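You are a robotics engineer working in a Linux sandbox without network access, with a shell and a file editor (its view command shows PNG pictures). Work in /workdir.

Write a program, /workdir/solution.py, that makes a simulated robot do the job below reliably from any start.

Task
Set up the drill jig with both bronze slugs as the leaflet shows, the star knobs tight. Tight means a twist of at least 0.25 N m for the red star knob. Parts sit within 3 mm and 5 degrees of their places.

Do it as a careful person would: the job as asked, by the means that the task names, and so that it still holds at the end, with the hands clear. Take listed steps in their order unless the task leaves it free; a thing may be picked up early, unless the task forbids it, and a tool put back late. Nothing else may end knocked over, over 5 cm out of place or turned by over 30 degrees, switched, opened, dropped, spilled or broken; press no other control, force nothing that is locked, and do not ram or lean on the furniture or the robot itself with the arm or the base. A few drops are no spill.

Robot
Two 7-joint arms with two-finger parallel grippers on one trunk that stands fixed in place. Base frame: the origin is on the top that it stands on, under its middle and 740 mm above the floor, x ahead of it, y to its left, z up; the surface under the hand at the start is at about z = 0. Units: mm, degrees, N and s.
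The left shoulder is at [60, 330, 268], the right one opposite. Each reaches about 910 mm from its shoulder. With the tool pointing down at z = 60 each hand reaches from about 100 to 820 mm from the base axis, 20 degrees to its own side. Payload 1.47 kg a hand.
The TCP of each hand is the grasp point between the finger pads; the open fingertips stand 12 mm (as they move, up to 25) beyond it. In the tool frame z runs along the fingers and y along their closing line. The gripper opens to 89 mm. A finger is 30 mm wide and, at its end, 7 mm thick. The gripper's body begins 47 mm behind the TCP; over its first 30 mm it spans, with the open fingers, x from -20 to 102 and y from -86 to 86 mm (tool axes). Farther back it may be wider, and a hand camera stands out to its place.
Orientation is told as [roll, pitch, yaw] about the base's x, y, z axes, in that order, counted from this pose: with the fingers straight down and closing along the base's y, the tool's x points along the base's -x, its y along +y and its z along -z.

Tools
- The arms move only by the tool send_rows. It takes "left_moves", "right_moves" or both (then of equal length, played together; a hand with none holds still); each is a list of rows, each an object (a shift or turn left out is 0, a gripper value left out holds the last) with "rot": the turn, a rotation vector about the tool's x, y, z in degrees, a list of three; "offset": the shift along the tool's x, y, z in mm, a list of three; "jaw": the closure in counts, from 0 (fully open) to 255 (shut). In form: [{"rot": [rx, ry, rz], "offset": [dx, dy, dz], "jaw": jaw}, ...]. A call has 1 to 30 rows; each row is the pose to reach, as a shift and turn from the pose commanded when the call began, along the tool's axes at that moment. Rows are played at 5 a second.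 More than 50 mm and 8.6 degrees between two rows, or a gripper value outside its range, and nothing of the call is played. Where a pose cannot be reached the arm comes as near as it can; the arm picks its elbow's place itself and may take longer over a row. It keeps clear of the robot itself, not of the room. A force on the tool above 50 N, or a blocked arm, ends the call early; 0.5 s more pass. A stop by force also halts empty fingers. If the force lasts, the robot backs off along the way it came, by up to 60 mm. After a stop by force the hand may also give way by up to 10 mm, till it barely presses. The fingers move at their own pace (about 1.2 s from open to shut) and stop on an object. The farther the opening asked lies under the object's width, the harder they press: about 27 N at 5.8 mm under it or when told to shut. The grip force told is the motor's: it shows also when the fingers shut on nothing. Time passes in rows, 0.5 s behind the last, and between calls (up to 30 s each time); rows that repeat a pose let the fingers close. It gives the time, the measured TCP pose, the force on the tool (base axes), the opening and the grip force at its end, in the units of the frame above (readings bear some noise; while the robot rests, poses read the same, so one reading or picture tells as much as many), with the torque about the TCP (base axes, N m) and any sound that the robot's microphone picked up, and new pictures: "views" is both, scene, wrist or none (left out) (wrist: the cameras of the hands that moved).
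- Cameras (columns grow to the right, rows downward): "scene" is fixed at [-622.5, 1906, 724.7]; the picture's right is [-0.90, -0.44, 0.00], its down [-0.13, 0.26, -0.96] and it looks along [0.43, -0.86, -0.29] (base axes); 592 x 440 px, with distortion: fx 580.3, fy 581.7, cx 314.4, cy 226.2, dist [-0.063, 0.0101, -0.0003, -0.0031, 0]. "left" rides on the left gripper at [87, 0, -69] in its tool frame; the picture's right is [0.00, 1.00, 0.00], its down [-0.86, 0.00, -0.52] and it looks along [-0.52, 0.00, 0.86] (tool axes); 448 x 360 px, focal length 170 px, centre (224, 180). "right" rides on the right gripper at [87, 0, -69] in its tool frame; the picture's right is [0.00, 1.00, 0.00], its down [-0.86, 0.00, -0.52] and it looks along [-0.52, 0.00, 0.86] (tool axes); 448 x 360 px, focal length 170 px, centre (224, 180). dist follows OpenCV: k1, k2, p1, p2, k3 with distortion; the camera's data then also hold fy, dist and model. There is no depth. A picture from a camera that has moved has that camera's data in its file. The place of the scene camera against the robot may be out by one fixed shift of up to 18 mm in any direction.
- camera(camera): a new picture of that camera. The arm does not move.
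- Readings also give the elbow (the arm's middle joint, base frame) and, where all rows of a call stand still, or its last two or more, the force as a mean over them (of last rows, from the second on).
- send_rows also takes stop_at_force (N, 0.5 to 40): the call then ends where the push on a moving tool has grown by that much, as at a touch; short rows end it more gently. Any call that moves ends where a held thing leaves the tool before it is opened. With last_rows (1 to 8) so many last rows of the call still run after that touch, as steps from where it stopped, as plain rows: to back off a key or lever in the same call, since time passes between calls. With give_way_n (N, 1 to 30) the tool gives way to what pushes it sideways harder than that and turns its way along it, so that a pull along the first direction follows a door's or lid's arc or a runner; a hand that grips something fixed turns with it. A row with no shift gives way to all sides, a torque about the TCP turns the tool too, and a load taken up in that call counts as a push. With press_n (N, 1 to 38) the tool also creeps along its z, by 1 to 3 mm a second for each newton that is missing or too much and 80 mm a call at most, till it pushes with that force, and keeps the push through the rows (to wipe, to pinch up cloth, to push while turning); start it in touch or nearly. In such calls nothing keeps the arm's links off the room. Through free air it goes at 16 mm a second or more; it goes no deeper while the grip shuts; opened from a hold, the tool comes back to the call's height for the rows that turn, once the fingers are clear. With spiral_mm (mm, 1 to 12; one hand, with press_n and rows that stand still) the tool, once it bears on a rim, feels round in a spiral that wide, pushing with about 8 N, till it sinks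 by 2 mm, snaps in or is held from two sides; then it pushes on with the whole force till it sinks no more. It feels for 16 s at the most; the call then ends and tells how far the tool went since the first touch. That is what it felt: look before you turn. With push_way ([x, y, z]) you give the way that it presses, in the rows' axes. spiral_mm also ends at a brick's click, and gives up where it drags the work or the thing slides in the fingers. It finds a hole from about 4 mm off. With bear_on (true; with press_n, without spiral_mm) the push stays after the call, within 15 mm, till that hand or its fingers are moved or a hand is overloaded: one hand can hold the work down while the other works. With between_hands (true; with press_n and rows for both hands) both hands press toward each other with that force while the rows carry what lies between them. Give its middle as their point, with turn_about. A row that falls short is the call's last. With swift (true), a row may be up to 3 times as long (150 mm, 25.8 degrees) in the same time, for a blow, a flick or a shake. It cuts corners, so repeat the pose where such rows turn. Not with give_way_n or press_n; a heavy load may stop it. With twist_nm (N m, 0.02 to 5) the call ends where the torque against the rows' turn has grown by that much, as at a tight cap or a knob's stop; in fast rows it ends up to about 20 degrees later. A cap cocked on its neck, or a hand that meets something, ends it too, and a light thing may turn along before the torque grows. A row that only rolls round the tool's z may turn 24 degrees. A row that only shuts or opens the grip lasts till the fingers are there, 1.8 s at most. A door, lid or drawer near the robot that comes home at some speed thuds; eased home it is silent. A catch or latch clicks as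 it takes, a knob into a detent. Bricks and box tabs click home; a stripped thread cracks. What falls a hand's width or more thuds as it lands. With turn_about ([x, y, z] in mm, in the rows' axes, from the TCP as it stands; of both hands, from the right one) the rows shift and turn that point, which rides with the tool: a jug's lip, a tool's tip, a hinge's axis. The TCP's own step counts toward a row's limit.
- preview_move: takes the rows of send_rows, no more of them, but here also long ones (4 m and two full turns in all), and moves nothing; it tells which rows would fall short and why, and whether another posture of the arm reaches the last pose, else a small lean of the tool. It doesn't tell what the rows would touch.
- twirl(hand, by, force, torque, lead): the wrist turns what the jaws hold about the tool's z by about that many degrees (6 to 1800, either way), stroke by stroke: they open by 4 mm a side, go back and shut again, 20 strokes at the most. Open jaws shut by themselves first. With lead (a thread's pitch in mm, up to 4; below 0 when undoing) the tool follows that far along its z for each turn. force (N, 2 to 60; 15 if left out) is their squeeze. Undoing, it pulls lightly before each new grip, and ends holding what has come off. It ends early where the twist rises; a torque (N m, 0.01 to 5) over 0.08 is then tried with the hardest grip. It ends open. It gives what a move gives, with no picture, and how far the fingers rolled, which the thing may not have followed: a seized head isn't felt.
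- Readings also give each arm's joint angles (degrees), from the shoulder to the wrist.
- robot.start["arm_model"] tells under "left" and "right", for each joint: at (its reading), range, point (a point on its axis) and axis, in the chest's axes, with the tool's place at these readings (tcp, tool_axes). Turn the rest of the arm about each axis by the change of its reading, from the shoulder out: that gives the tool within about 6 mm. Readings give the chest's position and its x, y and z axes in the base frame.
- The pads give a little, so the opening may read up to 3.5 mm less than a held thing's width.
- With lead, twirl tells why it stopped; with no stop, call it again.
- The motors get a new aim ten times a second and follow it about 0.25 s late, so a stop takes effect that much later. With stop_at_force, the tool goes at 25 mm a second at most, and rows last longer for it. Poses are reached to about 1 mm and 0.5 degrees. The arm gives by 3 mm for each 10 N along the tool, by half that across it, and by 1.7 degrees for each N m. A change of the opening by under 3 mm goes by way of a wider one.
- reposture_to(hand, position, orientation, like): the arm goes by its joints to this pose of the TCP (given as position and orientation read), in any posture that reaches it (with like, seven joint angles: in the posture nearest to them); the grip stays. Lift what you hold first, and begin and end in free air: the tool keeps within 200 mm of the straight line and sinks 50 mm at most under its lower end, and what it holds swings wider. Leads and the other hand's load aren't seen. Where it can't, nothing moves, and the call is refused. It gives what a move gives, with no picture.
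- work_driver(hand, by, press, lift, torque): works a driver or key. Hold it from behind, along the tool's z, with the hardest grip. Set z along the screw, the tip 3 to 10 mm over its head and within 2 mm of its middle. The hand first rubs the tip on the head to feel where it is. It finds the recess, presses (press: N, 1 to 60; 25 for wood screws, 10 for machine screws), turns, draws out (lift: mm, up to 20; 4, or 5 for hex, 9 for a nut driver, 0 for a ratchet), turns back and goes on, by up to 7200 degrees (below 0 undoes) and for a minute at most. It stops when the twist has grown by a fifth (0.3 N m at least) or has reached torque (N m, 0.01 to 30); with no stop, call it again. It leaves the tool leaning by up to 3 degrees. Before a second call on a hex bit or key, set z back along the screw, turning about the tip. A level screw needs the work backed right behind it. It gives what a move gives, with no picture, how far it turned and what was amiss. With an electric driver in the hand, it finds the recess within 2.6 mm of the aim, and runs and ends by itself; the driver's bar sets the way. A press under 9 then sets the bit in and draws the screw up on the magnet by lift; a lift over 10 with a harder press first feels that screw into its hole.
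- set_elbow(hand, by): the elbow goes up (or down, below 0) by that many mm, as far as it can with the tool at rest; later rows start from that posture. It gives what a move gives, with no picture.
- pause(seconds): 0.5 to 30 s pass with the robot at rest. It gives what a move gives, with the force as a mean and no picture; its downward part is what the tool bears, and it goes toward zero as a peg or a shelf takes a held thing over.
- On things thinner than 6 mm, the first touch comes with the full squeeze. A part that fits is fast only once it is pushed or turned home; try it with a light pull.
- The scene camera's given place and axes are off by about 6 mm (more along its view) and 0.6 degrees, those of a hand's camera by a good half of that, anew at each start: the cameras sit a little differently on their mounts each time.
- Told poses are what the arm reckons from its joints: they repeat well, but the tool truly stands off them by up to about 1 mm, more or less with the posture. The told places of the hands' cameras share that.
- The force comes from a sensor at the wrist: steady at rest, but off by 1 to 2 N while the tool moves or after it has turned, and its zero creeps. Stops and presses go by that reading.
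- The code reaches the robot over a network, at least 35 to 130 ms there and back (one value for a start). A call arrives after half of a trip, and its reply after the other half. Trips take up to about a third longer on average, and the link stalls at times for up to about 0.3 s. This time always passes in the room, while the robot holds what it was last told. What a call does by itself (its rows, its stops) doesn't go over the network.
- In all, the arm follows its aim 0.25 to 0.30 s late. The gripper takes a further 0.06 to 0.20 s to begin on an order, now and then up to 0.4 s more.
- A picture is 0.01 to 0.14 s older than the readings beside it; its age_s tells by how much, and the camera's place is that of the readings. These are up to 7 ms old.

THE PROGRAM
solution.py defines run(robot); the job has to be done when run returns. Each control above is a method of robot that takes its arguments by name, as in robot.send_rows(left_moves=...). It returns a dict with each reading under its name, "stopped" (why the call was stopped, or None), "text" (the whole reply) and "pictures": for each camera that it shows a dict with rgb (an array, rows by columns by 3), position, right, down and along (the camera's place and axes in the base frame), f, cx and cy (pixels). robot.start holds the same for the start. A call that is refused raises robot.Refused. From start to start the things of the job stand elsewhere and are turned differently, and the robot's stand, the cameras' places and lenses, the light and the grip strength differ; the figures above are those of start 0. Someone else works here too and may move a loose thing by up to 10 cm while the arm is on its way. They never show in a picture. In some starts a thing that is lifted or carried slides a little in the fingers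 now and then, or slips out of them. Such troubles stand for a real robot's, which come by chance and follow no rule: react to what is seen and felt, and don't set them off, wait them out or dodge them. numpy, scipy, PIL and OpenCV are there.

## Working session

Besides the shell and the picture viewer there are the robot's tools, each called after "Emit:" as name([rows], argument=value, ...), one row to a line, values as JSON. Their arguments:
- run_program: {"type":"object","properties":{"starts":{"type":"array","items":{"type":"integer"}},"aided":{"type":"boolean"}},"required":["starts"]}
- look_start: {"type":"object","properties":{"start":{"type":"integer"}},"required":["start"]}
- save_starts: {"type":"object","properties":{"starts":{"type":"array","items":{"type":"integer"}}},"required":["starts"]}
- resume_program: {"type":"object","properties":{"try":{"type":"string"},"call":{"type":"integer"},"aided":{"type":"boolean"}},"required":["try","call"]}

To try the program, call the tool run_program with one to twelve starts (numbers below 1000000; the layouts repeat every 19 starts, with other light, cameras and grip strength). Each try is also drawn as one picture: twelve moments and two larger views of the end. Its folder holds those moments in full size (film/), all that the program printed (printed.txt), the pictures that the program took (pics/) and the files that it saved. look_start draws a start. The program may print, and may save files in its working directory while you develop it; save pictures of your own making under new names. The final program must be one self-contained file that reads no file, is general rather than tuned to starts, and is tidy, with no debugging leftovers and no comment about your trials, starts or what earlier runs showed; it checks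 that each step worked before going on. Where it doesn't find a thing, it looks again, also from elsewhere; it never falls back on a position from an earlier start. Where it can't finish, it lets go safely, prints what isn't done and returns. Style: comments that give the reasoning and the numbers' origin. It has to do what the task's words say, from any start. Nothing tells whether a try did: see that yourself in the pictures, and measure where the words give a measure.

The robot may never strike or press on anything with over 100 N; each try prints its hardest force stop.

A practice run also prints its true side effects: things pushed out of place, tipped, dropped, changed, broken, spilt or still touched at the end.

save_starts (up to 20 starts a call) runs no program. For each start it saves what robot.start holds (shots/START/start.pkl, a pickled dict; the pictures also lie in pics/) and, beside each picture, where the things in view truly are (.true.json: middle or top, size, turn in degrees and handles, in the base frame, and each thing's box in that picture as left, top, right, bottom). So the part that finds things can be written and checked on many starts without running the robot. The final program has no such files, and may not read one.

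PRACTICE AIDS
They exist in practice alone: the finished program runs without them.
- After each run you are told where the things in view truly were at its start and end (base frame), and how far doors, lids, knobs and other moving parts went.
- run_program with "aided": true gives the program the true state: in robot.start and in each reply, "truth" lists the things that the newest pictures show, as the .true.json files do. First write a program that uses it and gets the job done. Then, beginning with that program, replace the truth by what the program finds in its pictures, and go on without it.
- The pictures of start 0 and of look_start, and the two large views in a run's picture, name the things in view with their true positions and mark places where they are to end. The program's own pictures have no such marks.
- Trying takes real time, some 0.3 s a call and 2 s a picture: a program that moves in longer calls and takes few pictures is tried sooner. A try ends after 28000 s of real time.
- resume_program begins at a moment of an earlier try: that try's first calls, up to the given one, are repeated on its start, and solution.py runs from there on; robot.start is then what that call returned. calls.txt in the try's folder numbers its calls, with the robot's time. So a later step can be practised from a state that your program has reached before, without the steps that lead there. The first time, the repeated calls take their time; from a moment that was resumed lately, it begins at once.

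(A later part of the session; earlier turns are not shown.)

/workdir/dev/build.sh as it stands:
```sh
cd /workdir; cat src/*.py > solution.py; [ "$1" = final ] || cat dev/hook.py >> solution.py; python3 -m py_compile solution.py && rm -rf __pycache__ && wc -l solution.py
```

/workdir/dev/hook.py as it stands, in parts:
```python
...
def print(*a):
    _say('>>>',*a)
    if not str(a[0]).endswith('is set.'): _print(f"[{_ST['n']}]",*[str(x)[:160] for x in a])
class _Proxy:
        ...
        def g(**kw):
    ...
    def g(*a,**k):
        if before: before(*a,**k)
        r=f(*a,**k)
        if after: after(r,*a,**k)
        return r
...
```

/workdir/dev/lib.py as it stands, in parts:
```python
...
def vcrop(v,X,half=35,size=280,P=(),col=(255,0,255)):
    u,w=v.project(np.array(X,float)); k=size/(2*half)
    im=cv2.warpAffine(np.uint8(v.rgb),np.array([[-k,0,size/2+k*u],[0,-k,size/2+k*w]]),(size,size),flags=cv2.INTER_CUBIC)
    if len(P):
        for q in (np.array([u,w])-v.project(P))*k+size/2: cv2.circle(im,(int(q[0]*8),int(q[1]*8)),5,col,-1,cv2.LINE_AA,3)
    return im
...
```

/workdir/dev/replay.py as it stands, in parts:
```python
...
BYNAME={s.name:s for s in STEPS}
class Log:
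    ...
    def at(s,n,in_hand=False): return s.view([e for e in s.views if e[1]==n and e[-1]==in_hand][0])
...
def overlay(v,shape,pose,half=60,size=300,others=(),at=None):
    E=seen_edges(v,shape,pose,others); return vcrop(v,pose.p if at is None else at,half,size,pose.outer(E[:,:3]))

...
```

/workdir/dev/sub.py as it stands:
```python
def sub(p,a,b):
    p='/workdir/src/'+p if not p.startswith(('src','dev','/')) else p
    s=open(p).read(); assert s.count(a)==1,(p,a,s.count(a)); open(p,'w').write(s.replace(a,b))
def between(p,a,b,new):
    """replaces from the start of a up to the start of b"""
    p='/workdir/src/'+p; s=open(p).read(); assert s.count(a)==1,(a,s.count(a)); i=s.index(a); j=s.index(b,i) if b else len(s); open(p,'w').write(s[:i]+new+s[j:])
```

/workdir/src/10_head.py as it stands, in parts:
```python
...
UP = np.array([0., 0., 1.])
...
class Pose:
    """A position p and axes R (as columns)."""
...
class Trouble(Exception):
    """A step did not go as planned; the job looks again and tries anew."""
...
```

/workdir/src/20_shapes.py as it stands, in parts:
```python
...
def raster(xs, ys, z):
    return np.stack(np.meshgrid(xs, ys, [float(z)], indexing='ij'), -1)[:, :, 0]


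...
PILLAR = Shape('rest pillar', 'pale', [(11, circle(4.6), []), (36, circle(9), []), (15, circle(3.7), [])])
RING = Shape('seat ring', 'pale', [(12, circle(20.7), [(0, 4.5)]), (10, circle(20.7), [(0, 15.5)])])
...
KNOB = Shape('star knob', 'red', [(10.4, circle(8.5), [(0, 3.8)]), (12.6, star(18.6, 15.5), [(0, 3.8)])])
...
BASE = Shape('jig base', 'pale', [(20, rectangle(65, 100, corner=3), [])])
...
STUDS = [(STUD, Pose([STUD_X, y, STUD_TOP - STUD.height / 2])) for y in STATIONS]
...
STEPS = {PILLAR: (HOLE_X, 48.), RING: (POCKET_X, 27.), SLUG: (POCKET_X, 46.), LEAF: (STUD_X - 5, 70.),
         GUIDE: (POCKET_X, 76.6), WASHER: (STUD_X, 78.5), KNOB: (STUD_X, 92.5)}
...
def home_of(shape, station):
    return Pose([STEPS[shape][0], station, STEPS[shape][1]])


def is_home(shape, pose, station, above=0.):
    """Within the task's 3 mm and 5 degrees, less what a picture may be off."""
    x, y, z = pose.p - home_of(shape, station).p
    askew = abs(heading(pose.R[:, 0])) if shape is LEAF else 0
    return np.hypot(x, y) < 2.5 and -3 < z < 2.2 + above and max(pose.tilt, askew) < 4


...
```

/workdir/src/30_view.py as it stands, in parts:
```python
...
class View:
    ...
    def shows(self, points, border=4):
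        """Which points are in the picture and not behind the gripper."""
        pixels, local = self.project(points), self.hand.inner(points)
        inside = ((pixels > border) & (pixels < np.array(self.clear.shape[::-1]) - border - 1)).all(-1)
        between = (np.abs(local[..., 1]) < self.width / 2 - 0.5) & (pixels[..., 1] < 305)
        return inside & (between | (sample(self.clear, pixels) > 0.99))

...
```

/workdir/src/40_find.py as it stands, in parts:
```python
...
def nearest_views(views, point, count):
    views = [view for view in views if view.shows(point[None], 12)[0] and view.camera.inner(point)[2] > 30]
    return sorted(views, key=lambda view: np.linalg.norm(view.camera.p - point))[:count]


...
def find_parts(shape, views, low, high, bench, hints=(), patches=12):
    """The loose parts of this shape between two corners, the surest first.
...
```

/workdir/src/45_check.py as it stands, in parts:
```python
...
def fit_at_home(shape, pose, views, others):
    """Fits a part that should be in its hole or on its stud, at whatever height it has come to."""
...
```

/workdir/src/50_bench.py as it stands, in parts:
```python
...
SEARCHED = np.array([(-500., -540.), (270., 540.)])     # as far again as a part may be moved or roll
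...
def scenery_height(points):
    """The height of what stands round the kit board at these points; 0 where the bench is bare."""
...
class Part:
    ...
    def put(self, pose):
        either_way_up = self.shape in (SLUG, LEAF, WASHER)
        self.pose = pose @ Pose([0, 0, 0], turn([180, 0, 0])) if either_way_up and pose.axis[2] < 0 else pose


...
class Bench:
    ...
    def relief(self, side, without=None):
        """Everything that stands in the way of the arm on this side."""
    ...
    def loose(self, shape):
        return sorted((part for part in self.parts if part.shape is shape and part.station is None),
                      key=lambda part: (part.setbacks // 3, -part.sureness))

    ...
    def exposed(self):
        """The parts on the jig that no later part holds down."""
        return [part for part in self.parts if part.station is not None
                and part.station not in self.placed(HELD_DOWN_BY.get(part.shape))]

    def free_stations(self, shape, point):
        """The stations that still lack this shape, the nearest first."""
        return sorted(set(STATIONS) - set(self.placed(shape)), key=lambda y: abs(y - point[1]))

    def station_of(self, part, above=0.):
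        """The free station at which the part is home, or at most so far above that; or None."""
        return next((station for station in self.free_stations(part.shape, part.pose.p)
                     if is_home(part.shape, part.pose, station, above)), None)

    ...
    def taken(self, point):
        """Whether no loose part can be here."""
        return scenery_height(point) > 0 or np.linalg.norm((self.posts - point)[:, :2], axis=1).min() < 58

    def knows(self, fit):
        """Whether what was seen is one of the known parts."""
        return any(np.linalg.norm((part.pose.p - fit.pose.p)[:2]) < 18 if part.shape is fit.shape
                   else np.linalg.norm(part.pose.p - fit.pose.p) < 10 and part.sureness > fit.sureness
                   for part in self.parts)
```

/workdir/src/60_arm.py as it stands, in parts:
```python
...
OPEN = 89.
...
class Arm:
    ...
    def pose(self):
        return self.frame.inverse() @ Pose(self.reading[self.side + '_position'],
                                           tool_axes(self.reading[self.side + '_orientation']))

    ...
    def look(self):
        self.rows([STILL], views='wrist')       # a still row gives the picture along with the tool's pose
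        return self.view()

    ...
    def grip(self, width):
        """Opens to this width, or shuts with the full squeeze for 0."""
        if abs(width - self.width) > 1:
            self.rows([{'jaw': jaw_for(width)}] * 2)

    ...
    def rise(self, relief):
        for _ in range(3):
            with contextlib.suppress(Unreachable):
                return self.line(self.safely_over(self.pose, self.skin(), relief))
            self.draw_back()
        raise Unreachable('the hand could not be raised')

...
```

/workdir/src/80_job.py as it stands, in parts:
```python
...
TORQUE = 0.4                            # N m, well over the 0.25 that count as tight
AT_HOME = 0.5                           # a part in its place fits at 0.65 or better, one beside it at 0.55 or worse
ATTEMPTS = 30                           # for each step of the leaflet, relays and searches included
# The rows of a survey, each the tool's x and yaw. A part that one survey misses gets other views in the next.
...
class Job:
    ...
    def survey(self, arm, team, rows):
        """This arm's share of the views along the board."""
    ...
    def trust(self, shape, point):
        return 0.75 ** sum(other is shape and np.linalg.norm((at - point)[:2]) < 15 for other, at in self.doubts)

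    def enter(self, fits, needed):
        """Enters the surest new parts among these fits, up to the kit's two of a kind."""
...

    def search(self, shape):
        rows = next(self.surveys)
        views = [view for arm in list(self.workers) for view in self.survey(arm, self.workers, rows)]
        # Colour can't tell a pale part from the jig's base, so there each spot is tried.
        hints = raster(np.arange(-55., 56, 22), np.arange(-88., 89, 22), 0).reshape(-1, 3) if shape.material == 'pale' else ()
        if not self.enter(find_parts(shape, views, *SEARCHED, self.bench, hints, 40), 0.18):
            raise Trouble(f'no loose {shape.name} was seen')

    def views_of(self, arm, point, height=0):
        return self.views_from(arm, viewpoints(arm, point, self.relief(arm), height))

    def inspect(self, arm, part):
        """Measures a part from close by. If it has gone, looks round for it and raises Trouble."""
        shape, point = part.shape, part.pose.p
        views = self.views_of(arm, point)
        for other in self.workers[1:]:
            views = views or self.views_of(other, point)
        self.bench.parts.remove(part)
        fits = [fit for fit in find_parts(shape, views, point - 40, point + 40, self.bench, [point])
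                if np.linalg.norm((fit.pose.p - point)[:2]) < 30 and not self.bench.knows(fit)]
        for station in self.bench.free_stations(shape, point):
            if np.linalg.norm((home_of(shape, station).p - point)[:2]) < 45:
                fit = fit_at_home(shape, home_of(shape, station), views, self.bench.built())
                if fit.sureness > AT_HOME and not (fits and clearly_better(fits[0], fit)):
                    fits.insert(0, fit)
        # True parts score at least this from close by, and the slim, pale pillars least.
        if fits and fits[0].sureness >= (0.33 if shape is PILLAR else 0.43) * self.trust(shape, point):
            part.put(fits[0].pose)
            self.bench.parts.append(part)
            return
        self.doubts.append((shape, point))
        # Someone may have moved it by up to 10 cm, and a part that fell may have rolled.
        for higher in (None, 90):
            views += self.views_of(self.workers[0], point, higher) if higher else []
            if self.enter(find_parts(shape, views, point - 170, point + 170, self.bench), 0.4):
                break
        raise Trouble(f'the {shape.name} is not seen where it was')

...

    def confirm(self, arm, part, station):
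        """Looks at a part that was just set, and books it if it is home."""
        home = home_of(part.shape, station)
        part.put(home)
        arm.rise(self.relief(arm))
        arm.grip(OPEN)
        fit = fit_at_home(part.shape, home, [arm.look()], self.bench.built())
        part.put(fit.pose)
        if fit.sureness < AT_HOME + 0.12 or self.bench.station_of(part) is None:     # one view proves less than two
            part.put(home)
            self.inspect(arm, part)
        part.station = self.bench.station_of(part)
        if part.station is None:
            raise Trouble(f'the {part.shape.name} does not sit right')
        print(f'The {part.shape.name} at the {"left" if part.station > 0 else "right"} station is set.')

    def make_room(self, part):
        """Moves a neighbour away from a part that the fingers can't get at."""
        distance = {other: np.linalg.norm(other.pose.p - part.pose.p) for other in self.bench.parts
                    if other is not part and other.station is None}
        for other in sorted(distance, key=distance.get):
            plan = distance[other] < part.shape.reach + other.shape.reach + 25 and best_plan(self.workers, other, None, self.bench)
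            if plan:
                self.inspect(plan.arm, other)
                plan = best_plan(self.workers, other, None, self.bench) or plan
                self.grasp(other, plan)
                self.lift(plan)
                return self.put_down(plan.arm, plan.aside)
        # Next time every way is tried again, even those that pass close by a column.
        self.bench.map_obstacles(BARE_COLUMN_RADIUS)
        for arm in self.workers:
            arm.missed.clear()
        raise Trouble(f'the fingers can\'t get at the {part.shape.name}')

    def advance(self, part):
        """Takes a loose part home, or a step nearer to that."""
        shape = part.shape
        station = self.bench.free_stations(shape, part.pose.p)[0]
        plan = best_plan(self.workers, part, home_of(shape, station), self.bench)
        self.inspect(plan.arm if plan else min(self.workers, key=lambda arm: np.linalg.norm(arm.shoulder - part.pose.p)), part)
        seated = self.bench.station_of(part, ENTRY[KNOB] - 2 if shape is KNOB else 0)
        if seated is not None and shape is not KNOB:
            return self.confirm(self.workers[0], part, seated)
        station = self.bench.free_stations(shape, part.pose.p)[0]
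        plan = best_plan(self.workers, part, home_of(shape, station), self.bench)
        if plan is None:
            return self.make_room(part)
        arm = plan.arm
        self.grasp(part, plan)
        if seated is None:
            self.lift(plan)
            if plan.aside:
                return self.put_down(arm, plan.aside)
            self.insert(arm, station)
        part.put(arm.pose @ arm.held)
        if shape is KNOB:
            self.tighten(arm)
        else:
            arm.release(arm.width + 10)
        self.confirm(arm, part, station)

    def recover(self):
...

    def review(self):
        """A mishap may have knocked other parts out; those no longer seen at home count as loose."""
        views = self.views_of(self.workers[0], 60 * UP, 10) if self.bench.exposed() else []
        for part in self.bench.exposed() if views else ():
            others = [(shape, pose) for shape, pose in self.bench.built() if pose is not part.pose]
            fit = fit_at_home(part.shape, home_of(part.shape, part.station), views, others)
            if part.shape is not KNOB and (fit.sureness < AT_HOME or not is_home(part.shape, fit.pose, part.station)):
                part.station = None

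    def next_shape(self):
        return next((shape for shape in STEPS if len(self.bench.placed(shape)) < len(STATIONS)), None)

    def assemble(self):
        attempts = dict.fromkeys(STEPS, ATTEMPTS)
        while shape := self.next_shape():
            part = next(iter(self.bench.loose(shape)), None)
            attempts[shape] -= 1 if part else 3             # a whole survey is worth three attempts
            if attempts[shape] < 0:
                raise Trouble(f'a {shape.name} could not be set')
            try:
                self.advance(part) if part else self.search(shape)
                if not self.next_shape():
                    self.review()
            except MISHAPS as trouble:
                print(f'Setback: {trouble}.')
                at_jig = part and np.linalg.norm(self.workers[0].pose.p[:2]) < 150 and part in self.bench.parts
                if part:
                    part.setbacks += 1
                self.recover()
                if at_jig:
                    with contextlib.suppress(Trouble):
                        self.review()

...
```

```bash
cd /workdir; cut -c1-260 runs/020_start95/dev.txt | head -90
```

```text
[14 22s] calibrate [0.2, -5.0, 0.0] [-3.3, -0.3, 4.7, 0.3, -0.0, 0.0] 0.76
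[55 88s] calibrate [-0.6, -4.3, 0.0] [0.9, 2.0, 4.9, -0.1, 0.1, 0.1] 0.66
[76 118s] find rest pillar 19 630 [([-250.0, -97.0, 31.0], 0, 0.59), ([-253.0, 112.0, 31.0], 0, 0.55), ([-181.0, -26.0, 17.0], 90, 0.25), ([-182.0, 25.0, 17.0], 90, 0.25)]
[76 118s] find seat ring 19 630 [([60.0, 175.0, 19.0], 0, 0.63), ([-130.0, -31.0, 18.0], 0, 0.51), ([-186.0, 16.0, 27.0], 82, 0.39), ([-184.0, -34.0, 29.0], 90, 0.36)]
[76 118s] find slug 19 630 [([-156.0, -332.0, 26.0], 0, 0.69), ([-149.0, 343.0, 26.0], 0, 0.5)]
[76 118s] find jig leaf 19 630 [([-147.0, 78.0, 14.0], 0, 0.72), ([67.0, -312.0, 15.0], 2, 0.72)]
[76 118s] find drill guide 19 630 [([-253.0, 316.0, 11.0], 180, 0.59), ([-247.0, -77.0, 11.0], 180, 0.48), ([-90.0, -245.0, 19.0], 166, 0.2), ([-89.0, 245.0, 19.0], 180, 0.19)]
[76 118s] find washer 19 630 [([-155.0, 175.0, 17.0], 0, 0.65), ([-155.0, -174.0, 18.0], 0, 0.47), ([-53.0, 12.0, 31.0], 22, 0.22), ([-53.0, -12.0, 30.0], 21, 0.21)]
[76 118s] find star knob 19 630 [([-76.0, 328.0, 20.0], 0, 0.8), ([56.0, -190.0, 19.0], 0, 0.7)]
[76 118s] ready 253s real
[82 142s] find rest pillar 2 80 [([-251.0, -97.0, 31.0], 0, 0.4), ([-246.0, -90.0, 9.0], 90, 0.13), ([-215.0, -64.0, 31.0], 0, 0.08)]
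[82 142s] inspected right rest pillar [-250.6, -97.1, 31.0] 0 true-est [0.7, -0.2, 0.0] tilt 0
[82 142s] plan right merit 14.1 slant 0 aside None
[86 150s] grasped w 17.6 want 18.0 err [-0.2, 0.5, -0.1]
[91 158s] inhand [-0.3, 0.1, 0.0, 0.1, -0.1, 0.0] sup 0.56 ex 21 true-est [0.1, -0.2, 0.3] tilt 0
[91 158s] home [0.6, -0.2, 0.0]
[94 164s] felt 0.4 [-0.3, 0.3, 0.4] [-0.8, -0.9, 2.6]
[98 169s] athome 1 [-0.1, 0.2, -1.0] tilt 0.1 sup 0.47 sure 0.47 true-est [0.3, -0.7, 1.0] tilt 0
[102 175s] find rest pillar 2 80 [([48.0, -48.0, 59.0], 0, 0.22)]
[102 175s] athome 2 [0.0, 0.4, -0.8] tilt 0.1 sup 0.46 sure 0.46 true-est [0.2, -0.8, 0.8] tilt 0
[102 175s] find rest pillar 2 340 [([-106.0, -185.0, 17.0], 90, 0.23), ([-133.0, -38.0, 17.0], 90, 0.21), ([-74.0, -194.0, 17.0], 90, 0.18), ([70.0, 112.0, 17.0], 90, 0.17)]
[106 181s] find rest pillar 4 340 [([-132.0, -38.0, 17.0], 90, 0.23), ([-85.0, -196.0, 17.0], 90, 0.17), ([65.0, -201.0, 17.0], 90, 0.14), ([-78.0, -163.0, 17.0], 90, 0.13)]
[106 181s] >>> Setback: the rest pillar is not seen where it was.
[113 194s] find rest pillar 2 80 [([-253.0, 111.0, 31.0], 0, 0.43), ([-236.0, 91.0, 9.0], 90, 0.07)]
[113 194s] inspected right rest pillar [-253.1, 110.7, 31.0] 0 true-est [0.4, -0.1, 0.0] tilt 0
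[113 194s] plan right merit 14.3 slant 0 aside None
[117 203s] grasped w 17.9 want 18.0 err [-0.3, -0.1, 0.3]
[122 212s] inhand [0.3, 0.1, 0.2, 0.0, -0.1, -0.0] sup 0.58 ex 23 true-est [0.1, -0.4, -0.5] tilt 1
[122 212s] home [0.6, 0.1, 0.0]
[126 225s] STOP send_rows stopped in row 3 (right hand): it sank and bears again, or is held from two sides; the commanded pose is now the measured one
[128 228s] felt 0.1 [-0.5, -1.2, 0.1] [-0.6, -0.6, 2.4]
[132 233s] athome 1 [-0.1, -0.0, -0.6] tilt 0.2 sup 0.57 sure 0.57 true-est [0.4, -0.5, 0.6] tilt 0
[136 239s] find rest pillar 2 80 [([48.0, 51.0, 59.0], 0, 0.22)]
[136 239s] athome 2 [-0.2, -0.1, 0.4] tilt 0.2 sup 0.56 sure 0.56 true-est [0.5, -0.4, -0.4] tilt 0
[136 239s] inspected right rest pillar [43.8, 49.9, 48.4] 0 true-est [0.5, -0.4, -0.4] tilt 0
[136 239s] >>> The rest pillar at the left station is set.
[210 345s] find rest pillar 27 770 [([44.0, 50.0, 59.0], 0, 0.24), ([-401.0, 337.0, 31.0], 0, 0.24), ([-184.0, 28.0, 16.0], 92, 0.22), ([44.0, -50.0, 59.0], 0, 0.22)]
[218 375s] find rest pillar 2 80 [([-382.0, 348.0, 10.0], 103, 0.33), ([-439.0, 317.0, 31.0], 0, 0.21), ([-427.0, 337.0, 31.0], 0, 0.16), ([-410.0, 357.0, 31.0], 0, 0.15)]
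[218 375s] inspected left rest pillar [-382.3, 348.1, 9.6] 103 true-est [426.6, -296.9, 38.4] tilt 0
[218 375s] >>> Setback: the fingers can't get at the rest pillar.
[224 387s] find rest pillar 2 80 [([-395.0, 337.0, 10.0], 77, 0.42), ([-407.0, 320.0, 13.0], 90, 0.36), ([-362.0, 364.0, 9.0], 90, 0.15), ([-407.0, 353.0, 31.0], 0, 0.11)]
[224 387s] inspected left rest pillar [-394.8, 336.5, 9.8] 77 true-est [439.1, -285.4, 38.2] tilt 0
[224 387s] >>> Setback: the fingers can't get at the rest pillar.
[230 398s] find rest pillar 2 80 [([-437.0, 306.0, 31.0], 0, 0.25), ([-414.0, 347.0, 31.0], 0, 0.16), ([-398.0, 358.0, 9.0], 90, 0.1)]
[230 398s] find rest pillar 2 340 [([-270.0, 363.0, 31.0], 0, 0.24), ([-437.0, 306.0, 31.0], 0, 0.23), ([-374.0, 220.0, 31.0], 0, 0.21), ([-339.0, 211.0, 9.0], 90, 0.19)]
[233 402s] REFUSED reposture_to it found no way there; nothing moved {'position': [69.7, 460.7, 205.0], 'orientation': [0.0, 0.0, -119.9], 'like': [-85.7, -82.4, 0.0, 169.8, -0.0, 92.6, -25.6]}
[234 404s] TEXT send_rows left hand out of reach, approached as far as the arm can: row 1 (row 1: the arm would meet the robot's body; short by 12.0 mm and 0.0 degrees)
[236 406s] find rest pillar 4 340 [([-411.0, 304.0, 9.0], 90, 0.19), ([-452.0, 293.0, 31.0], 0, 0.1), ([-272.0, 215.0, 31.0], 0, 0.09), ([-330.0, 191.0, 9.0], 90, 0.08)]
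[236 406s] >>> Setback: the rest pillar is not seen where it was.
[252 428s] >>> A view was left out: the pose is out of reach.
[282 474s] >>> A view was left out: the pose is out of reach.
[282 474s] >>> A view was left out: the pose is out of reach.
[301 501s] find rest pillar 24 770 [([-282.0, -515.0, 9.0], 90, 0.29), ([-252.0, -524.0, 9.0], 90, 0.28), ([44.0, 50.0, 59.0], 1, 0.25), ([-221.0, -497.0, 9.0], 90, 0.24)]
[311 538s] find rest pillar 2 80 [([-294.0, -524.0, 9.0], 90, 0.0)]
[311 538s] find rest pillar 2 340 [([-120.0, -418.0, 9.0], 90, 0.36), ([-207.0, -457.0, 9.0], 90, 0.31), ([-164.0, -419.0, 9.0], 90, 0.3), ([-207.0, -416.0, 9.0], 90, 0.28)]
[315 544s] find rest pillar 4 340 [([-130.0, -434.0, 9.0], 90, 0.22), ([-430.0, -372.0, 9.0], 90, 0.19), ([-164.0, -423.0, 9.0], 90, 0.19), ([-416.0, -362.0, 9.0], 90, 0.17)]
[315 544s] >>> Setback: the rest pillar is not seen where it was.
[367 625s] find rest pillar 18 770 [([44.0, 56.0, 59.0], 3, 0.29), ([-212.0, -533.0, 9.0], 90, 0.29), ([-181.0, 9.0, 17.0], 90, 0.27), ([-181.0, -22.0, 17.0], 90, 0.26)]
[379 661s] find rest pillar 2 80 []
[379 661s] find rest pillar 2 340 [([-82.0, -410.0, 9.0], 90, 0.32), ([-361.0, -432.0, 31.0], 0, 0.2), ([-91.0, -433.0, 9.0], 90, 0.16), ([-139.0, -411.0, 9.0], 90, 0.14)]
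[383 667s] find rest pillar 4 340 [([-63.0, -438.0, 9.0], 90, 0.28), ([-62.0, -421.0, 11.0], 108, 0.28), ([-171.0, -397.0, 17.0], 90, 0.14), ([-156.0, -418.0, 9.0], 90, 0.14)]
[383 667s] >>> Setback: the rest pillar is not seen where it was.
[456 773s] find rest pillar 27 770 [([44.0, -50.0, 59.0], 0, 0.24), ([44.0, 50.0, 59.0], 0, 0.23), ([-398.0, 340.0, 31.0], 0, 0.23), ([-185.0, 28.0, 17.0], 93, 0.23)]
[462 798s] find rest pillar 2 80 [([-184.0, 23.0, 16.0], 78, 0.26), ([-159.0, -3.0, 17.0], 90, 0.13)]
[462 798s] find rest pillar 2 340 [([-184.0, 23.0, 17.0], 78, 0.25), ([-185.0, -23.0, 19.0], 91, 0.23), ([-131.0, -35.0, 17.0], 90, 0.21), ([-136.0, -43.0, 39.0], 0, 0.19)]
[466 804s] find rest pillar 4 340 [([-183.0, 23.0, 17.0], 90, 0.26), ([-183.0, -29.0, 17.0], 90, 0.24), ([-129.0, -35.0, 17.0], 90, 0.21), ([-88.0, 170.0, 39.0], 0, 0.17)]
[466 804s] >>> Setback: the rest pillar is not seen where it was.
[476 818s] >>> A view was left out: the pose is out of reach.
[506 862s] >>> A view was left out: the pose is out of reach.
[506 862s] >>> A view was left out: the pose is out of reach.
[525 885s] find rest pillar 24 770 [([-284.0, -517.0, 9.0], 90, 0.32), ([-251.0, -522.0, 13.0], 78, 0.31), ([43.0, 50.0, 59.0], 0, 0.26), ([-221.0, -497.0, 9.0], 90, 0.24)]
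[533 914s] find rest pillar 2 80 [([-249.0, -530.0, 9.0], 90, 0.0)]
[533 914s] find rest pillar 2 340 [([-126.0, -365.0, 17.0], 90, 0.31), ([-140.0, -414.0, 9.0], 90, 0.27), ([-122.0, -401.0, 17.0], 90, 0.26), ([-80.0, -424.0, 9.0], 90, 0.25)]
[537 920s] find rest pillar 4 340 [([-132.0, -434.0, 9.0], 90, 0.26), ([-128.0, -410.0, 9.0], 90, 0.2), ([-82.0, -420.0, 9.0], 90, 0.17), ([-329.0, -422.0, 9.0], 90, 0.11)]
[537 920s] >>> Setback: the rest pillar is not seen where it was.
[589 998s] find rest pillar 18 770 [([-207.0, -530.0, 11.0], 87, 0.31), ([44.0, 55.0, 58.0], 3, 0.29), ([-219.0, -539.0, 9.0], 90, 0.27), ([-182.0, -26.0, 17.0], 90, 0.27)]
[594 1024s] find rest pillar 2 80 [([-178.0, -8.0, 21.0], 102, 0.29), ([-137.0, -33.0, 17.0], 90, 0.15), ([-177.0, -46.0, 17.0], 90, 0.13)]
[594 1024s] find rest pillar 2 340 [([-178.0, -8.0, 21.0], 102, 0.28), ([-179.0, 23.0, 15.0], 99, 0.27), ([-180.0, -25.0, 19.0], 91, 0.25), ([-125.0, -32.0, 17.0], 90, 0.2)]
[598 1031s] find rest pillar 4 340 [([-183.0, 22.0, 13.0], 79, 0.29), ([-182.0, -35.0, 14.0], 77, 0.27), ([-182.0, -4.0, 15.0], 76, 0.24), ([-125.0, -32.0, 17.0], 90, 0.22)]
[598 1031s] >>> Setback: the rest pillar is not seen where it was.
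[600 1035s] >>> Giving up: a rest pillar could not be set.
[608 1048s] >>> Not done: 1 x rest pillar, 2 x seat ring, 2 x slug, 2 x jig leaf, 2 x drill guide, 2 x washer, 2 x star knob
[608 1048s] end 2011s real {'reposture_to': 1089, 'send_rowsV': 462, 'send_rows': 280, 'pause': 6}
```

```bash
cd /workdir; cat > dev/t_x.py <<'EOF'
exec(open('/workdir/dev/replay.py').read())
L=Log('020_start95'); ims=[]
N=[e[1] for e in L.views if 80<=e[1]<=136 and not e[-1]]; print(N)
for n in (98,100,102,132):
    v=L.at(n); h=home_of(PILLAR,-50 if n<120 else 50)
    ims+=[np.uint8(cv2.resize(v.rgb,(400,320))),cv2.resize(vcrop(v,h.p,45,320),(320,320)),overlay(v,PILLAR,h,45,320,[(BASE,Pose([0,0,18]))]+STUDS)]
rows=[np.hstack(ims[i:i+3]) for i in range(0,len(ims),3)]
cv2.imwrite('v/a.png',np.vstack(rows)[:,:,::-1])
EOF
python3 dev/t_x.py
```

```text
[80, 82, 91, 98, 100, 102, 104, 106, 111, 113, 122, 132, 134, 136]
```

View /workdir/v/a.png

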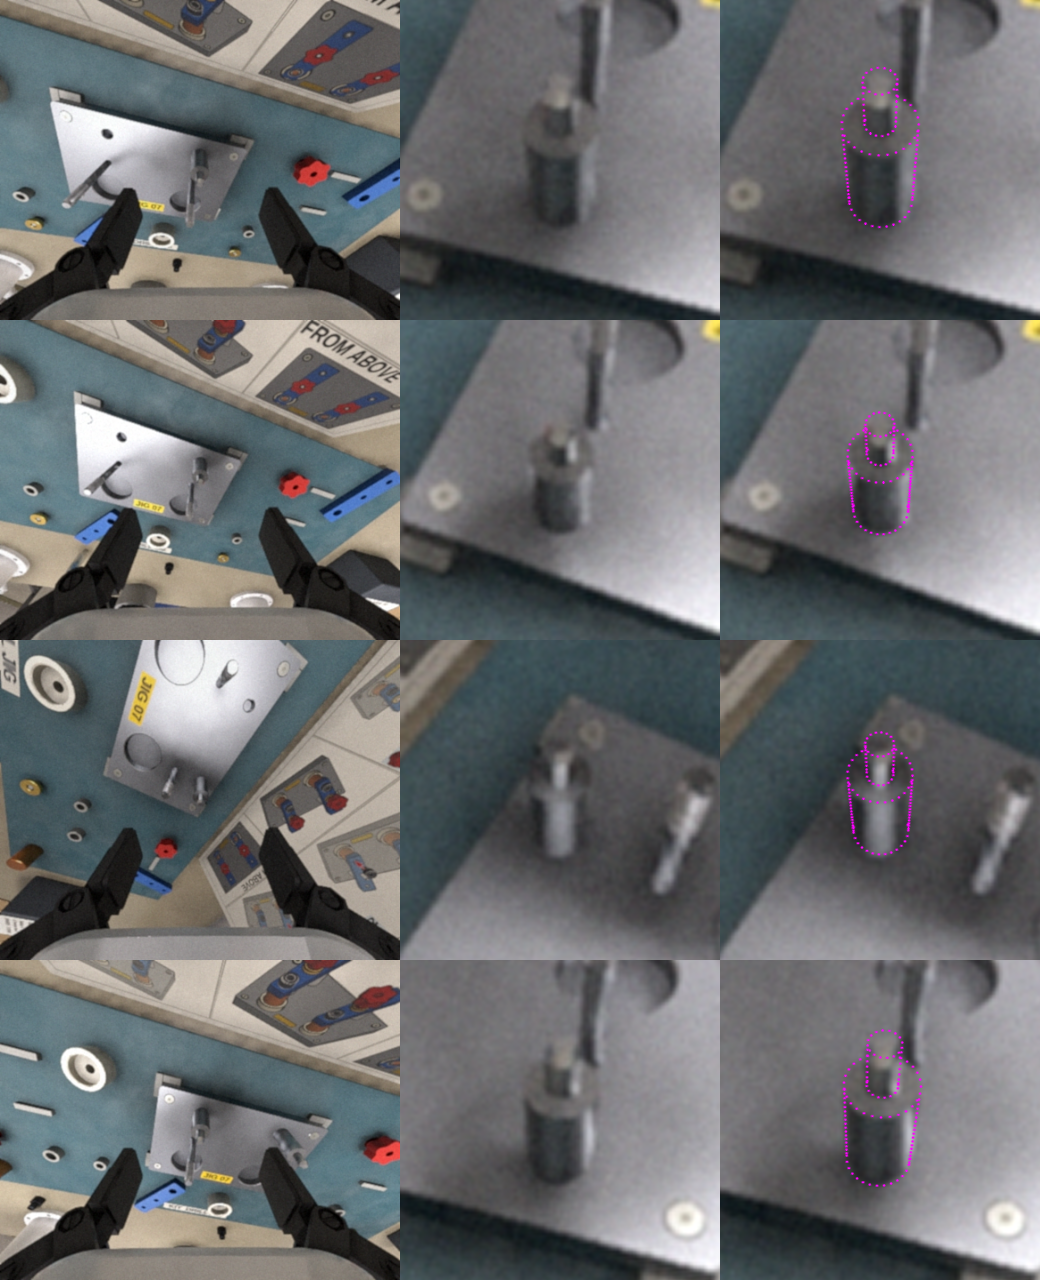

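```bash
cd /workdir; cat > dev/t_athome.py <<'EOF'
exec(open('/workdir/dev/replay.py').read())
import re
def events(run):
    ev=[];last=None
    for l in open(f'/workdir/runs/{run}/dev.txt'):
        n=int(l[1:].split()[0]) if l.startswith('[') else None
        if ' athome 1 ' in l: last=n
        m=re.search(r'The (.*) at the (left|right) station is set',l)
        if m: ev.append((last,BYNAME[m[1]],50. if m[2]=='left' else -50.))
    return ev
LOGS=['011_start58','013_start48','015_start49','015_start76','020_start47','020_start42','020_start45','020_start95']
if __name__=='__main__':
  res={}
  for run in LOGS[int(sys.argv[1])::2]:
    L=Log(run); ev=events(run); built=[(BASE,Pose([0,0,18]))]+STUDS; prev=[]
    if run.endswith('95'): ev=[(98,PILLAR,-50.)]+ev
    row=[]
    for n,sh,st in ev:
        v=L.at(n); h=home_of(sh,st)
        f=fit_at_home(sh,h,[v],built)
        neg=[fit_at_home(sh,h,[p],b) for p,b in prev[-2:] if p.shows(h.p[None])[0]]
        neg=[g.sureness for g in neg if is_home(sh,g.pose,st)]
        row.append(f"{sh.name.split()[-1][:3]} {f.sureness:.2f}"+(f"/{max(neg):.2f}" if neg else ''))
        built=built+[(sh,h)]; prev.append((v,built))
    print(run[4:],' '.join(row),flush=True)
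EOF
(OMP_NUM_THREADS=1 python3 dev/t_athome.py 0 > /tmp/c0.txt 2>&1 & OMP_NUM_THREADS=1 python3 dev/t_athome.py 1 > /tmp/c1.txt 2>&1; wait); cat /tmp/c0.txt /tmp/c1.txt; grep -h calibrate runs/0[12]*/dev.txt | awk '{print $NF}' | tr '\n' ' '
```

```text
start58 pil 0.73 pil 0.74 rin 0.81/0.25 rin 0.78/0.26 slu 0.73/0.03 slu 0.76/0.00 lea 0.86/0.00 lea 0.88 gui 0.78 gui 0.82 was 0.90/0.00 was 0.91/0.00 kno 0.87/0.00 kno 0.89/0.00
start49 pil 0.71 pil 0.76/0.04 rin 0.78/0.25 rin 0.83/0.23 slu 0.84/0.00 slu 0.86/0.00 lea 0.75/0.00 lea 0.90 gui 0.79 gui 0.78 was 0.68/0.00 was 0.85/0.00 kno 0.86/0.00 kno 0.84/0.00
start47 pil 0.48 pil 0.50 rin 0.72/0.20 rin 0.74/0.18 slu 0.74/0.00 slu 0.71/0.00 lea 0.70/0.00 lea 0.81 gui 0.78 gui 0.79 was 0.87/0.00 was 0.70/0.00 kno 0.87/0.00 kno 0.91
start45 pil 0.65 pil 0.68/0.03 rin 0.83/0.31 rin 0.86/0.22 slu 0.78/0.00 slu 0.69/0.00 lea 0.88 lea 0.89 gui 0.72 gui 0.67 was 0.61/0.00 was 0.47/0.01 kno 0.81/0.00 kno 0.83/0.00
start48 pil 0.56 pil 0.56/0.03 rin 0.77/0.26 rin 0.76/0.14 slu 0.48/0.00 slu 0.79 lea 0.90/0.15 lea 0.87 gui 0.76 gui 0.75 was 0.76/0.00 was 0.80/0.01 kno 0.83 kno 0.86/0.00
start76 pil 0.79 pil 0.78 rin 0.85/0.36 rin 0.86 slu 0.71/0.00 slu 0.74 lea 0.88/0.00 lea 0.87 gui 0.76
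start42 pil 0.67 pil 0.74 rin 0.81/0.25 rin 0.84/0.25 slu 0.69 slu 0.79/0.01 lea 0.91/0.00 lea 0.87/0.00 gui 0.83 gui 0.78 was 0.89/0.00 was 0.84/0.00 kno 0.90/0.00 kno 0.88/0.00
start95 pil 0.47 pil 0.57
0.67 0.78 0.75 0.78 0.77 0.71 0.67 0.74 0.72 0.75 0.8 0.78 0.76 0.78 0.75 0.81 0.8 0.78 0.74 0.8 0.77 0.72 0.78 0.7 0.77 0.79 0.67 0.75 0.76 0.66 
```

```bash
cd /workdir; for s in 47 42 45; do echo == $s; grep -E "find .* 80 " runs/020_start$s/dev.txt | sed -E 's/.*find ([a-z ]+) [0-9]+ 80 \[\(\[[^]]*\], ([0-9]+), ([0-9.]+)\).*/\1:\3/' | awk '{printf "%s ", $NF}'; echo; grep -E "inhand" runs/020_start$s/dev.txt | sed -E 's/.*sup ([0-9.]+).*/\1/' | tr '\n' ' '; echo; tail -n1 runs/020_start$s/dev.txt; done; grep -n -B3 -A12 "slipped" runs/020_start45/dev.txt | cut -c1-220
```

```text
== 47
pillar:0.55 pillar:0.21 pillar:0.41 pillar:0.22 ring:0.62 ring:0.51 slug:0.84 slug:0.73 leaf:0.69 leaf:0.62 leaf:0.7 guide:0.68 guide:0.76 washer:0.75 washer:0.69 knob:0.9 knob:0.84 
0.55 0.49 0.72 0.71 0.84 0.81 0.76 0.81 0.65 0.73 0.88 0.85 0.88 0.83 
[457 1158s] end 2940s real {'reposture_to': 533, 'send_rowsV': 213, 'send_rows': 914, 'pause': 8, 'twirl': 1222}
== 42
pillar:0.47 pillar:0.54 ring:0.6 ring:0.7 slug:0.8 slug:0.8 leaf:0.78 leaf:0.71 guide:0.74 guide:0.73 guide:0.09 guide:0.73 guide:0.8 washer:0.65 washer:0.79 knob:0.88 knob:0.85 
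0.66 0.64 0.61 0.75 0.87 0.81 0.89 0.85 0.74 0.75 0.81 0.91 0.88 0.88 
[544 1313s] end 3179s real {'reposture_to': 755, 'send_rowsV': 219, 'send_rows': 945, 'pause': 15, 'twirl': 1186}
== 45
pillar:0.67 pillar:0.52 ring:0.72 ring:0.62 slug:0.8 slug:0.75 slug:0.82 leaf:0.75 leaf:0.8 leaf:0.75 guide:0.69 guide:0.79 guide:0.0 guide:0.78 washer:0.65 washer:0.44 washer:0.72 washer:0.44 knob:0.89 knob:0.88 
0.68 0.74 0.73 0.69 0.79 0.76 0.80 0.84 0.64 0.65 0.88 0.86 0.68 0.75 
[491 1237s] end 3022s real {'send_rows': 947, 'reposture_to': 586, 'send_rowsV': 236, 'pause': 3, 'twirl': 1193}
81-[281 538s] plan right merit 8.9 slant 2 aside None
82-[285 548s] grasped w 28.1 want 28.0 err [-0.3, 0.3, 0.7]
83-[288 554s] STOP send_rows stopped in row 10 (right hand): the held thing left the tool; the commanded pose is now the measured one
84:[289 556s] >>> Setback: the jig leaf slipped out of the fingers.
85-[296 567s] athome 2 [0.1, 0.2, 0.1] tilt 0.1 sup 0.77 sure 0.77 true-est [-0.3, 0.7, -0.1] tilt 0
86-[296 567s] athome 2 [0.3, -0.1, -0.8] tilt 0.1 sup 0.70 sure 0.70 true-est [0.6, 0.7, 0.8] tilt 0
87-[296 567s] athome 2 [0.3, 0.4, -0.1] tilt 0.1 sup 0.88 sure 0.88 true-est [-0.7, 0.3, 0.1] tilt 0
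88-[300 574s] find jig leaf 2 80 [([16.0, -122.0, 26.0], 19, 0.75)]
89-[300 574s] inspected right jig leaf [15.9, -122.3, 25.9] 19 true-est [0.1, 1.1, 0.1] tilt 20
90-[300 574s] plan right merit 11.2 slant 19 aside None
91-[304 586s] grasped w 28.1 want 28.0 err [0.5, -0.7, 0.9]
92-[308 593s] inhand [0.2, 0.2, 0.1, 0.0, -0.1, 0.1] sup 0.84 ex 88 true-est [-1.0, 0.5, -0.5] tilt 1
93-[308 593s] home [0.3, 0.1, 0.1]
94-[311 599s] felt 0.8 [0.4, 0.0, 0.8] [-0.1, 0.0, -2.5]
95-[315 605s] athome 1 [0.7, 0.4, -0.0] tilt 0.3 sup 0.89 sure 0.89 true-est [-0.8, 0.3, 0.0] tilt 0
96-[315 605s] >>> The jig leaf at the right station is set.
```

```bash
cd /workdir; cat > /tmp/e.py <<'EOF'
exec(open('/workdir/dev/sub.py').read())
between('80_job.py','AT_HOME = 0.5','ATTEMPTS = 30','''CERTAIN = 0.62                          # only a part in its very place fits this well; one beside it scores up to 0.55
# The least that a part scores in its place, even in a soft picture. An empty place scores next to
# nothing, except for a ring's pocket (up to 0.36), whose rim looks much like the ring.
AT_HOME = dict.fromkeys(STEPS, 0.36) | {PILLAR: 0.27, RING: 0.48}
''')
sub('80_job.py','if fit.sureness > AT_HOME and not','if fit.sureness > AT_HOME[shape] and not')
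between('80_job.py','    def search(self, shape):','    def views_of(','''    def search(self, shape):
        rows = next(self.surveys)
        views = [view for arm in list(self.workers) for view in self.survey(arm, self.workers, rows)]
        # Colour can't tell a pale part from the jig's base, so there each spot is tried.
        hints = raster(np.arange(-55., 56, 22), np.arange(-88., 89, 22), 0).reshape(-1, 3)
        fits = find_parts(shape, views, *SEARCHED, self.bench, hints if shape.material == 'pale' else (), 40)
        for station in self.bench.free_stations(shape, UP):
            home = home_of(shape, station)
            fits.append(fit_at_home(shape, home, nearest_views(views, home.p, 3), self.bench.built()))
        if not self.enter(fits, 0.18):
            raise Trouble(f'no loose {shape.name} was seen')

''')
between('80_job.py','        self.bench.parts.remove(part)\n','        fits = [fit for fit in find_parts','''        self.bench.parts.remove(part)
''')
sub('80_job.py','''        if fits and fits[0].sureness >= (0.33 if shape is PILLAR else 0.43) * self.trust(shape, point):
            part.put(fits[0].pose)
            self.bench.parts.append(part)
            return
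''','''        if fits:
            part.put(fits[0].pose)
            self.bench.parts.append(part)
            return
''')
sub('80_job.py','''        fits = [fit for fit in find_parts(shape, views, point - 40, point + 40, self.bench, [point])
                if np.linalg.norm((fit.pose.p - point)[:2]) < 30 and not self.bench.knows(fit)]
''','''        # True parts score at least this from close by, and the slim, pale pillars least.
        needed = (0.33 if shape is PILLAR else 0.43) * self.trust(shape, point)
        fits = [fit for fit in find_parts(shape, views, point - 40, point + 40, self.bench, [point])
                if fit.sureness > needed and np.linalg.norm((fit.pose.p - point)[:2]) < 30 and not self.bench.knows(fit)]
''')
sub('80_job.py','''        # True parts score at least this from close by, and the slim, pale pillars least.
        if fits:''','''        if fits:''')
between('80_job.py','    def confirm(self','    def make_room(','''    def book(self, part, station, views):
        """Books a part as set if these views show it at home for certain, or else a closer look does."""
        home, part.station = home_of(part.shape, station), None
        fit = fit_at_home(part.shape, home, views, self.bench.built())
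        part.put(fit.pose)
        if fit.sureness < CERTAIN or self.bench.station_of(part) is None:
            part.put(home)
            self.inspect(self.workers[0], part)
        part.station = self.bench.station_of(part)
        if part.station is None:
            raise Trouble(f'the {part.shape.name} does not sit right')

''')
sub('80_job.py','''        for arm in self.workers:
            arm.missed.clear()
''','''        for arm in self.workers:
            arm.missed.clear()
        if part.setbacks > 1:           # perhaps it is no part at all; a search will tell
            self.bench.parts.remove(part)
            self.doubts.append((part.shape, part.pose.p))
''')
sub('80_job.py','''            return self.confirm(self.workers[0], part, seated)
''','''            part.station = seated
            return
''')
sub('80_job.py','''        self.confirm(arm, part, station)
''','''        part.put(home_of(shape, station))
        arm.rise(self.relief(arm))
        arm.grip(OPEN)
        self.book(part, station, [arm.look()])
''')
between('80_job.py','    def review(self):','    def next_shape(','''    def review(self):
        """A mishap may have knocked other parts out; those no longer seen at home count as loose."""
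        parts = [part for part in self.bench.exposed() if part.shape is not KNOB]
        views = self.views_of(self.workers[0], 60 * UP, 10) if parts else []
        for part in parts if views else ():
            try:
                self.book(part, part.station, views)
            except Trouble as trouble:
                print(f'Setback: {trouble}.')

''')
sub('80_job.py','''                if not self.next_shape():
''','''                if part and part.station is not None:
                    print(f'The {shape.name} at the {"left" if part.station > 0 else "right"} station is set.')
                if not self.next_shape():
''')
sub('50_bench.py','''        return scenery_height(point) > 0 or np.linalg.norm((self.posts - point)[:, :2], axis=1).min() < 58''','''        # The mast's foot is 55 mm in radius, the columns' flanges 65.
        return scenery_height(point) > 0 or (np.linalg.norm((self.posts - point)[:, :2], axis=1) < [60, 70, 70]).any()''')
EOF
python3 /tmp/e.py; bash dev/build.sh; sed -n '/    def inspect/,/# ----/p' src/80_job.py; sed -n '/    def book/,$p' src/80_job.py
```

```text
1962 solution.py
    def inspect(self, arm, part):
        """Measures a part from close by. If it has gone, looks round for it and raises Trouble."""
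        shape, point = part.shape, part.pose.p
        views = self.views_of(arm, point)
        for other in self.workers[1:]:
            views = views or self.views_of(other, point)
        self.bench.parts.remove(part)
        # True parts score at least this from close by, and the slim, pale pillars least.
        needed = (0.33 if shape is PILLAR else 0.43) * self.trust(shape, point)
        fits = [fit for fit in find_parts(shape, views, point - 40, point + 40, self.bench, [point])
                if fit.sureness > needed and np.linalg.norm((fit.pose.p - point)[:2]) < 30 and not self.bench.knows(fit)]
        for station in self.bench.free_stations(shape, point):
            if np.linalg.norm((home_of(shape, station).p - point)[:2]) < 45:
                fit = fit_at_home(shape, home_of(shape, station), views, self.bench.built())
                if fit.sureness > AT_HOME[shape] and not (fits and clearly_better(fits[0], fit)):
                    fits.insert(0, fit)
        if fits:
            part.put(fits[0].pose)
            self.bench.parts.append(part)
            return
        self.doubts.append((shape, point))
        # Someone may have moved it by up to 10 cm, and a part that fell may have rolled.
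        for higher in (None, 90):
            views += self.views_of(self.workers[0], point, higher) if higher else []
            if self.enter(find_parts(shape, views, point - 170, point + 170, self.bench), 0.4):
                break
        raise Trouble(f'the {shape.name} is not seen where it was')

    # ------------------------------------------------------------------------ handling parts
    def book(self, part, station, views):
        """Books a part as set if these views show it at home for certain, or else a closer look does."""
        home, part.station = home_of(part.shape, station), None
        fit = fit_at_home(part.shape, home, views, self.bench.built())
        part.put(fit.pose)
        if fit.sureness < CERTAIN or self.bench.station_of(part) is None:
            part.put(home)
            self.inspect(self.workers[0], part)
        part.station = self.bench.station_of(part)
        if part.station is None:
            raise Trouble(f'the {part.shape.name} does not sit right')

    def make_room(self, part):
        """Moves a neighbour away from a part that the fingers can't get at."""
        distance = {other: np.linalg.norm(other.pose.p - part.pose.p) for other in self.bench.parts
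                    if other is not part and other.station is None}
        for other in sorted(distance, key=distance.get):
            plan = distance[other] < part.shape.reach + other.shape.reach + 25 and best_plan(self.workers, other, None, self.bench)
            if plan:
                self.inspect(plan.arm, other)
                plan = best_plan(self.workers, other, None, self.bench) or plan
                self.grasp(other, plan)
                self.lift(plan)
                return self.put_down(plan.arm, plan.aside)
        # Next time every way is tried again, even those that pass close by a column.
        self.bench.map_obstacles(BARE_COLUMN_RADIUS)
        for arm in self.workers:
            arm.missed.clear()
        if part.setbacks > 1:           # perhaps it is no part at all; a search will tell
            self.bench.parts.remove(part)
            self.doubts.append((part.shape, part.pose.p))
        raise Trouble(f'the fingers can\'t get at the {part.shape.name}')

    def advance(self, part):
        """Takes a loose part home, or a step nearer to that."""
        shape = part.shape
        station = self.bench.free_stations(shape, part.pose.p)[0]
        plan = best_plan(self.workers, part, home_of(shape, station), self.bench)
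        self.inspect(plan.arm if plan else min(self.workers, key=lambda arm: np.linalg.norm(arm.shoulder - part.pose.p)), part)
        seated = self.bench.station_of(part, ENTRY[KNOB] - 2 if shape is KNOB else 0)
        if seated is not None and shape is not KNOB:
            part.station = seated
            return
        station = self.bench.free_stations(shape, part.pose.p)[0]
        plan = best_plan(self.workers, part, home_of(shape, station), self.bench)
        if plan is None:
            return self.make_room(part)
        arm = plan.arm
        self.grasp(part, plan)
        if seated is None:
            self.lift(plan)
            if plan.aside:
                return self.put_down(arm, plan.aside)
            self.insert(arm, station)
        part.put(arm.pose @ arm.held)
        if shape is KNOB:
            self.tighten(arm)
        else:
            arm.release(arm.width + 10)
        part.put(home_of(shape, station))
        arm.rise(self.relief(arm))
        arm.grip(OPEN)
        self.book(part, station, [arm.look()])

    def recover(self):
        """Frees the hands after a setback: what they hold goes onto the bench, and they go up."""
        for arm, last_resort in itertools.product(self.workers, (False, False, True)):
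            with contextlib.suppress(Trouble):
                if arm.load and last_resort:
                    at = arm.pose @ arm.held
                    self.let_go(arm, arm.pose.shifted(UP * (ground_height(at.p) + arm.load.shape.lowest(at.R) - at.p[2])))
                elif arm.load:
                    arm.rise(self.relief(arm))
                    if pose := spot_for(arm, arm.load, arm.held.inverse(), arm.width, ORIGIN, 0, self.relief(arm))[1]:
                        self.put_down(arm, pose)
        for arm in self.workers:
            with contextlib.suppress(Trouble):
                arm.rise(self.relief(arm))

    def review(self):
        """A mishap may have knocked other parts out; those no longer seen at home count as loose."""
        parts = [part for part in self.bench.exposed() if part.shape is not KNOB]
        views = self.views_of(self.workers[0], 60 * UP, 10) if parts else []
        for part in parts if views else ():
            try:
                self.book(part, part.station, views)
            except Trouble as trouble:
                print(f'Setback: {trouble}.')

    def next_shape(self):
        return next((shape for shape in STEPS if len(self.bench.placed(shape)) < len(STATIONS)), None)

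    def assemble(self):
        attempts = dict.fromkeys(STEPS, ATTEMPTS)
        while shape := self.next_shape():
            part = next(iter(self.bench.loose(shape)), None)
            attempts[shape] -= 1 if part else 3             # a whole survey is worth three attempts
            if attempts[shape] < 0:
                raise Trouble(f'a {shape.name} could not be set')
            try:
                self.advance(part) if part else self.search(shape)
                if part and part.station is not None:
                    print(f'The {shape.name} at the {"left" if part.station > 0 else "right"} station is set.')
                if not self.next_shape():
                    self.review()
            except MISHAPS as trouble:
                print(f'Setback: {trouble}.')
                at_jig = part and np.linalg.norm(self.workers[0].pose.p[:2]) < 150 and part in self.bench.parts
                if part:
                    part.setbacks += 1
                self.recover()
                if at_jig:
                    with contextlib.suppress(Trouble):
                        self.review()

    def finish(self):
        if self.bench:
            self.recover()
            for arm in self.arms:
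                with contextlib.suppress(Trouble):
                    arm.park(self.relief(arm))
        lacking = {shape.name: len(STATIONS) - (len(self.bench.placed(shape)) if self.bench else 0) for shape in STEPS}
        if any(lacking.values()):
            print('Not done:', ', '.join(f'{count} x {name}' for name, count in lacking.items() if count))
        else:
            print('The jig is set up and both star knobs are tight.')


def run(robot):
    job = Job(robot)
    try:
        job.get_ready()
        job.assemble()
    except MISHAPS as trouble:
        print(f'Giving up: {trouble}.')
    finally:
        job.finish()
```

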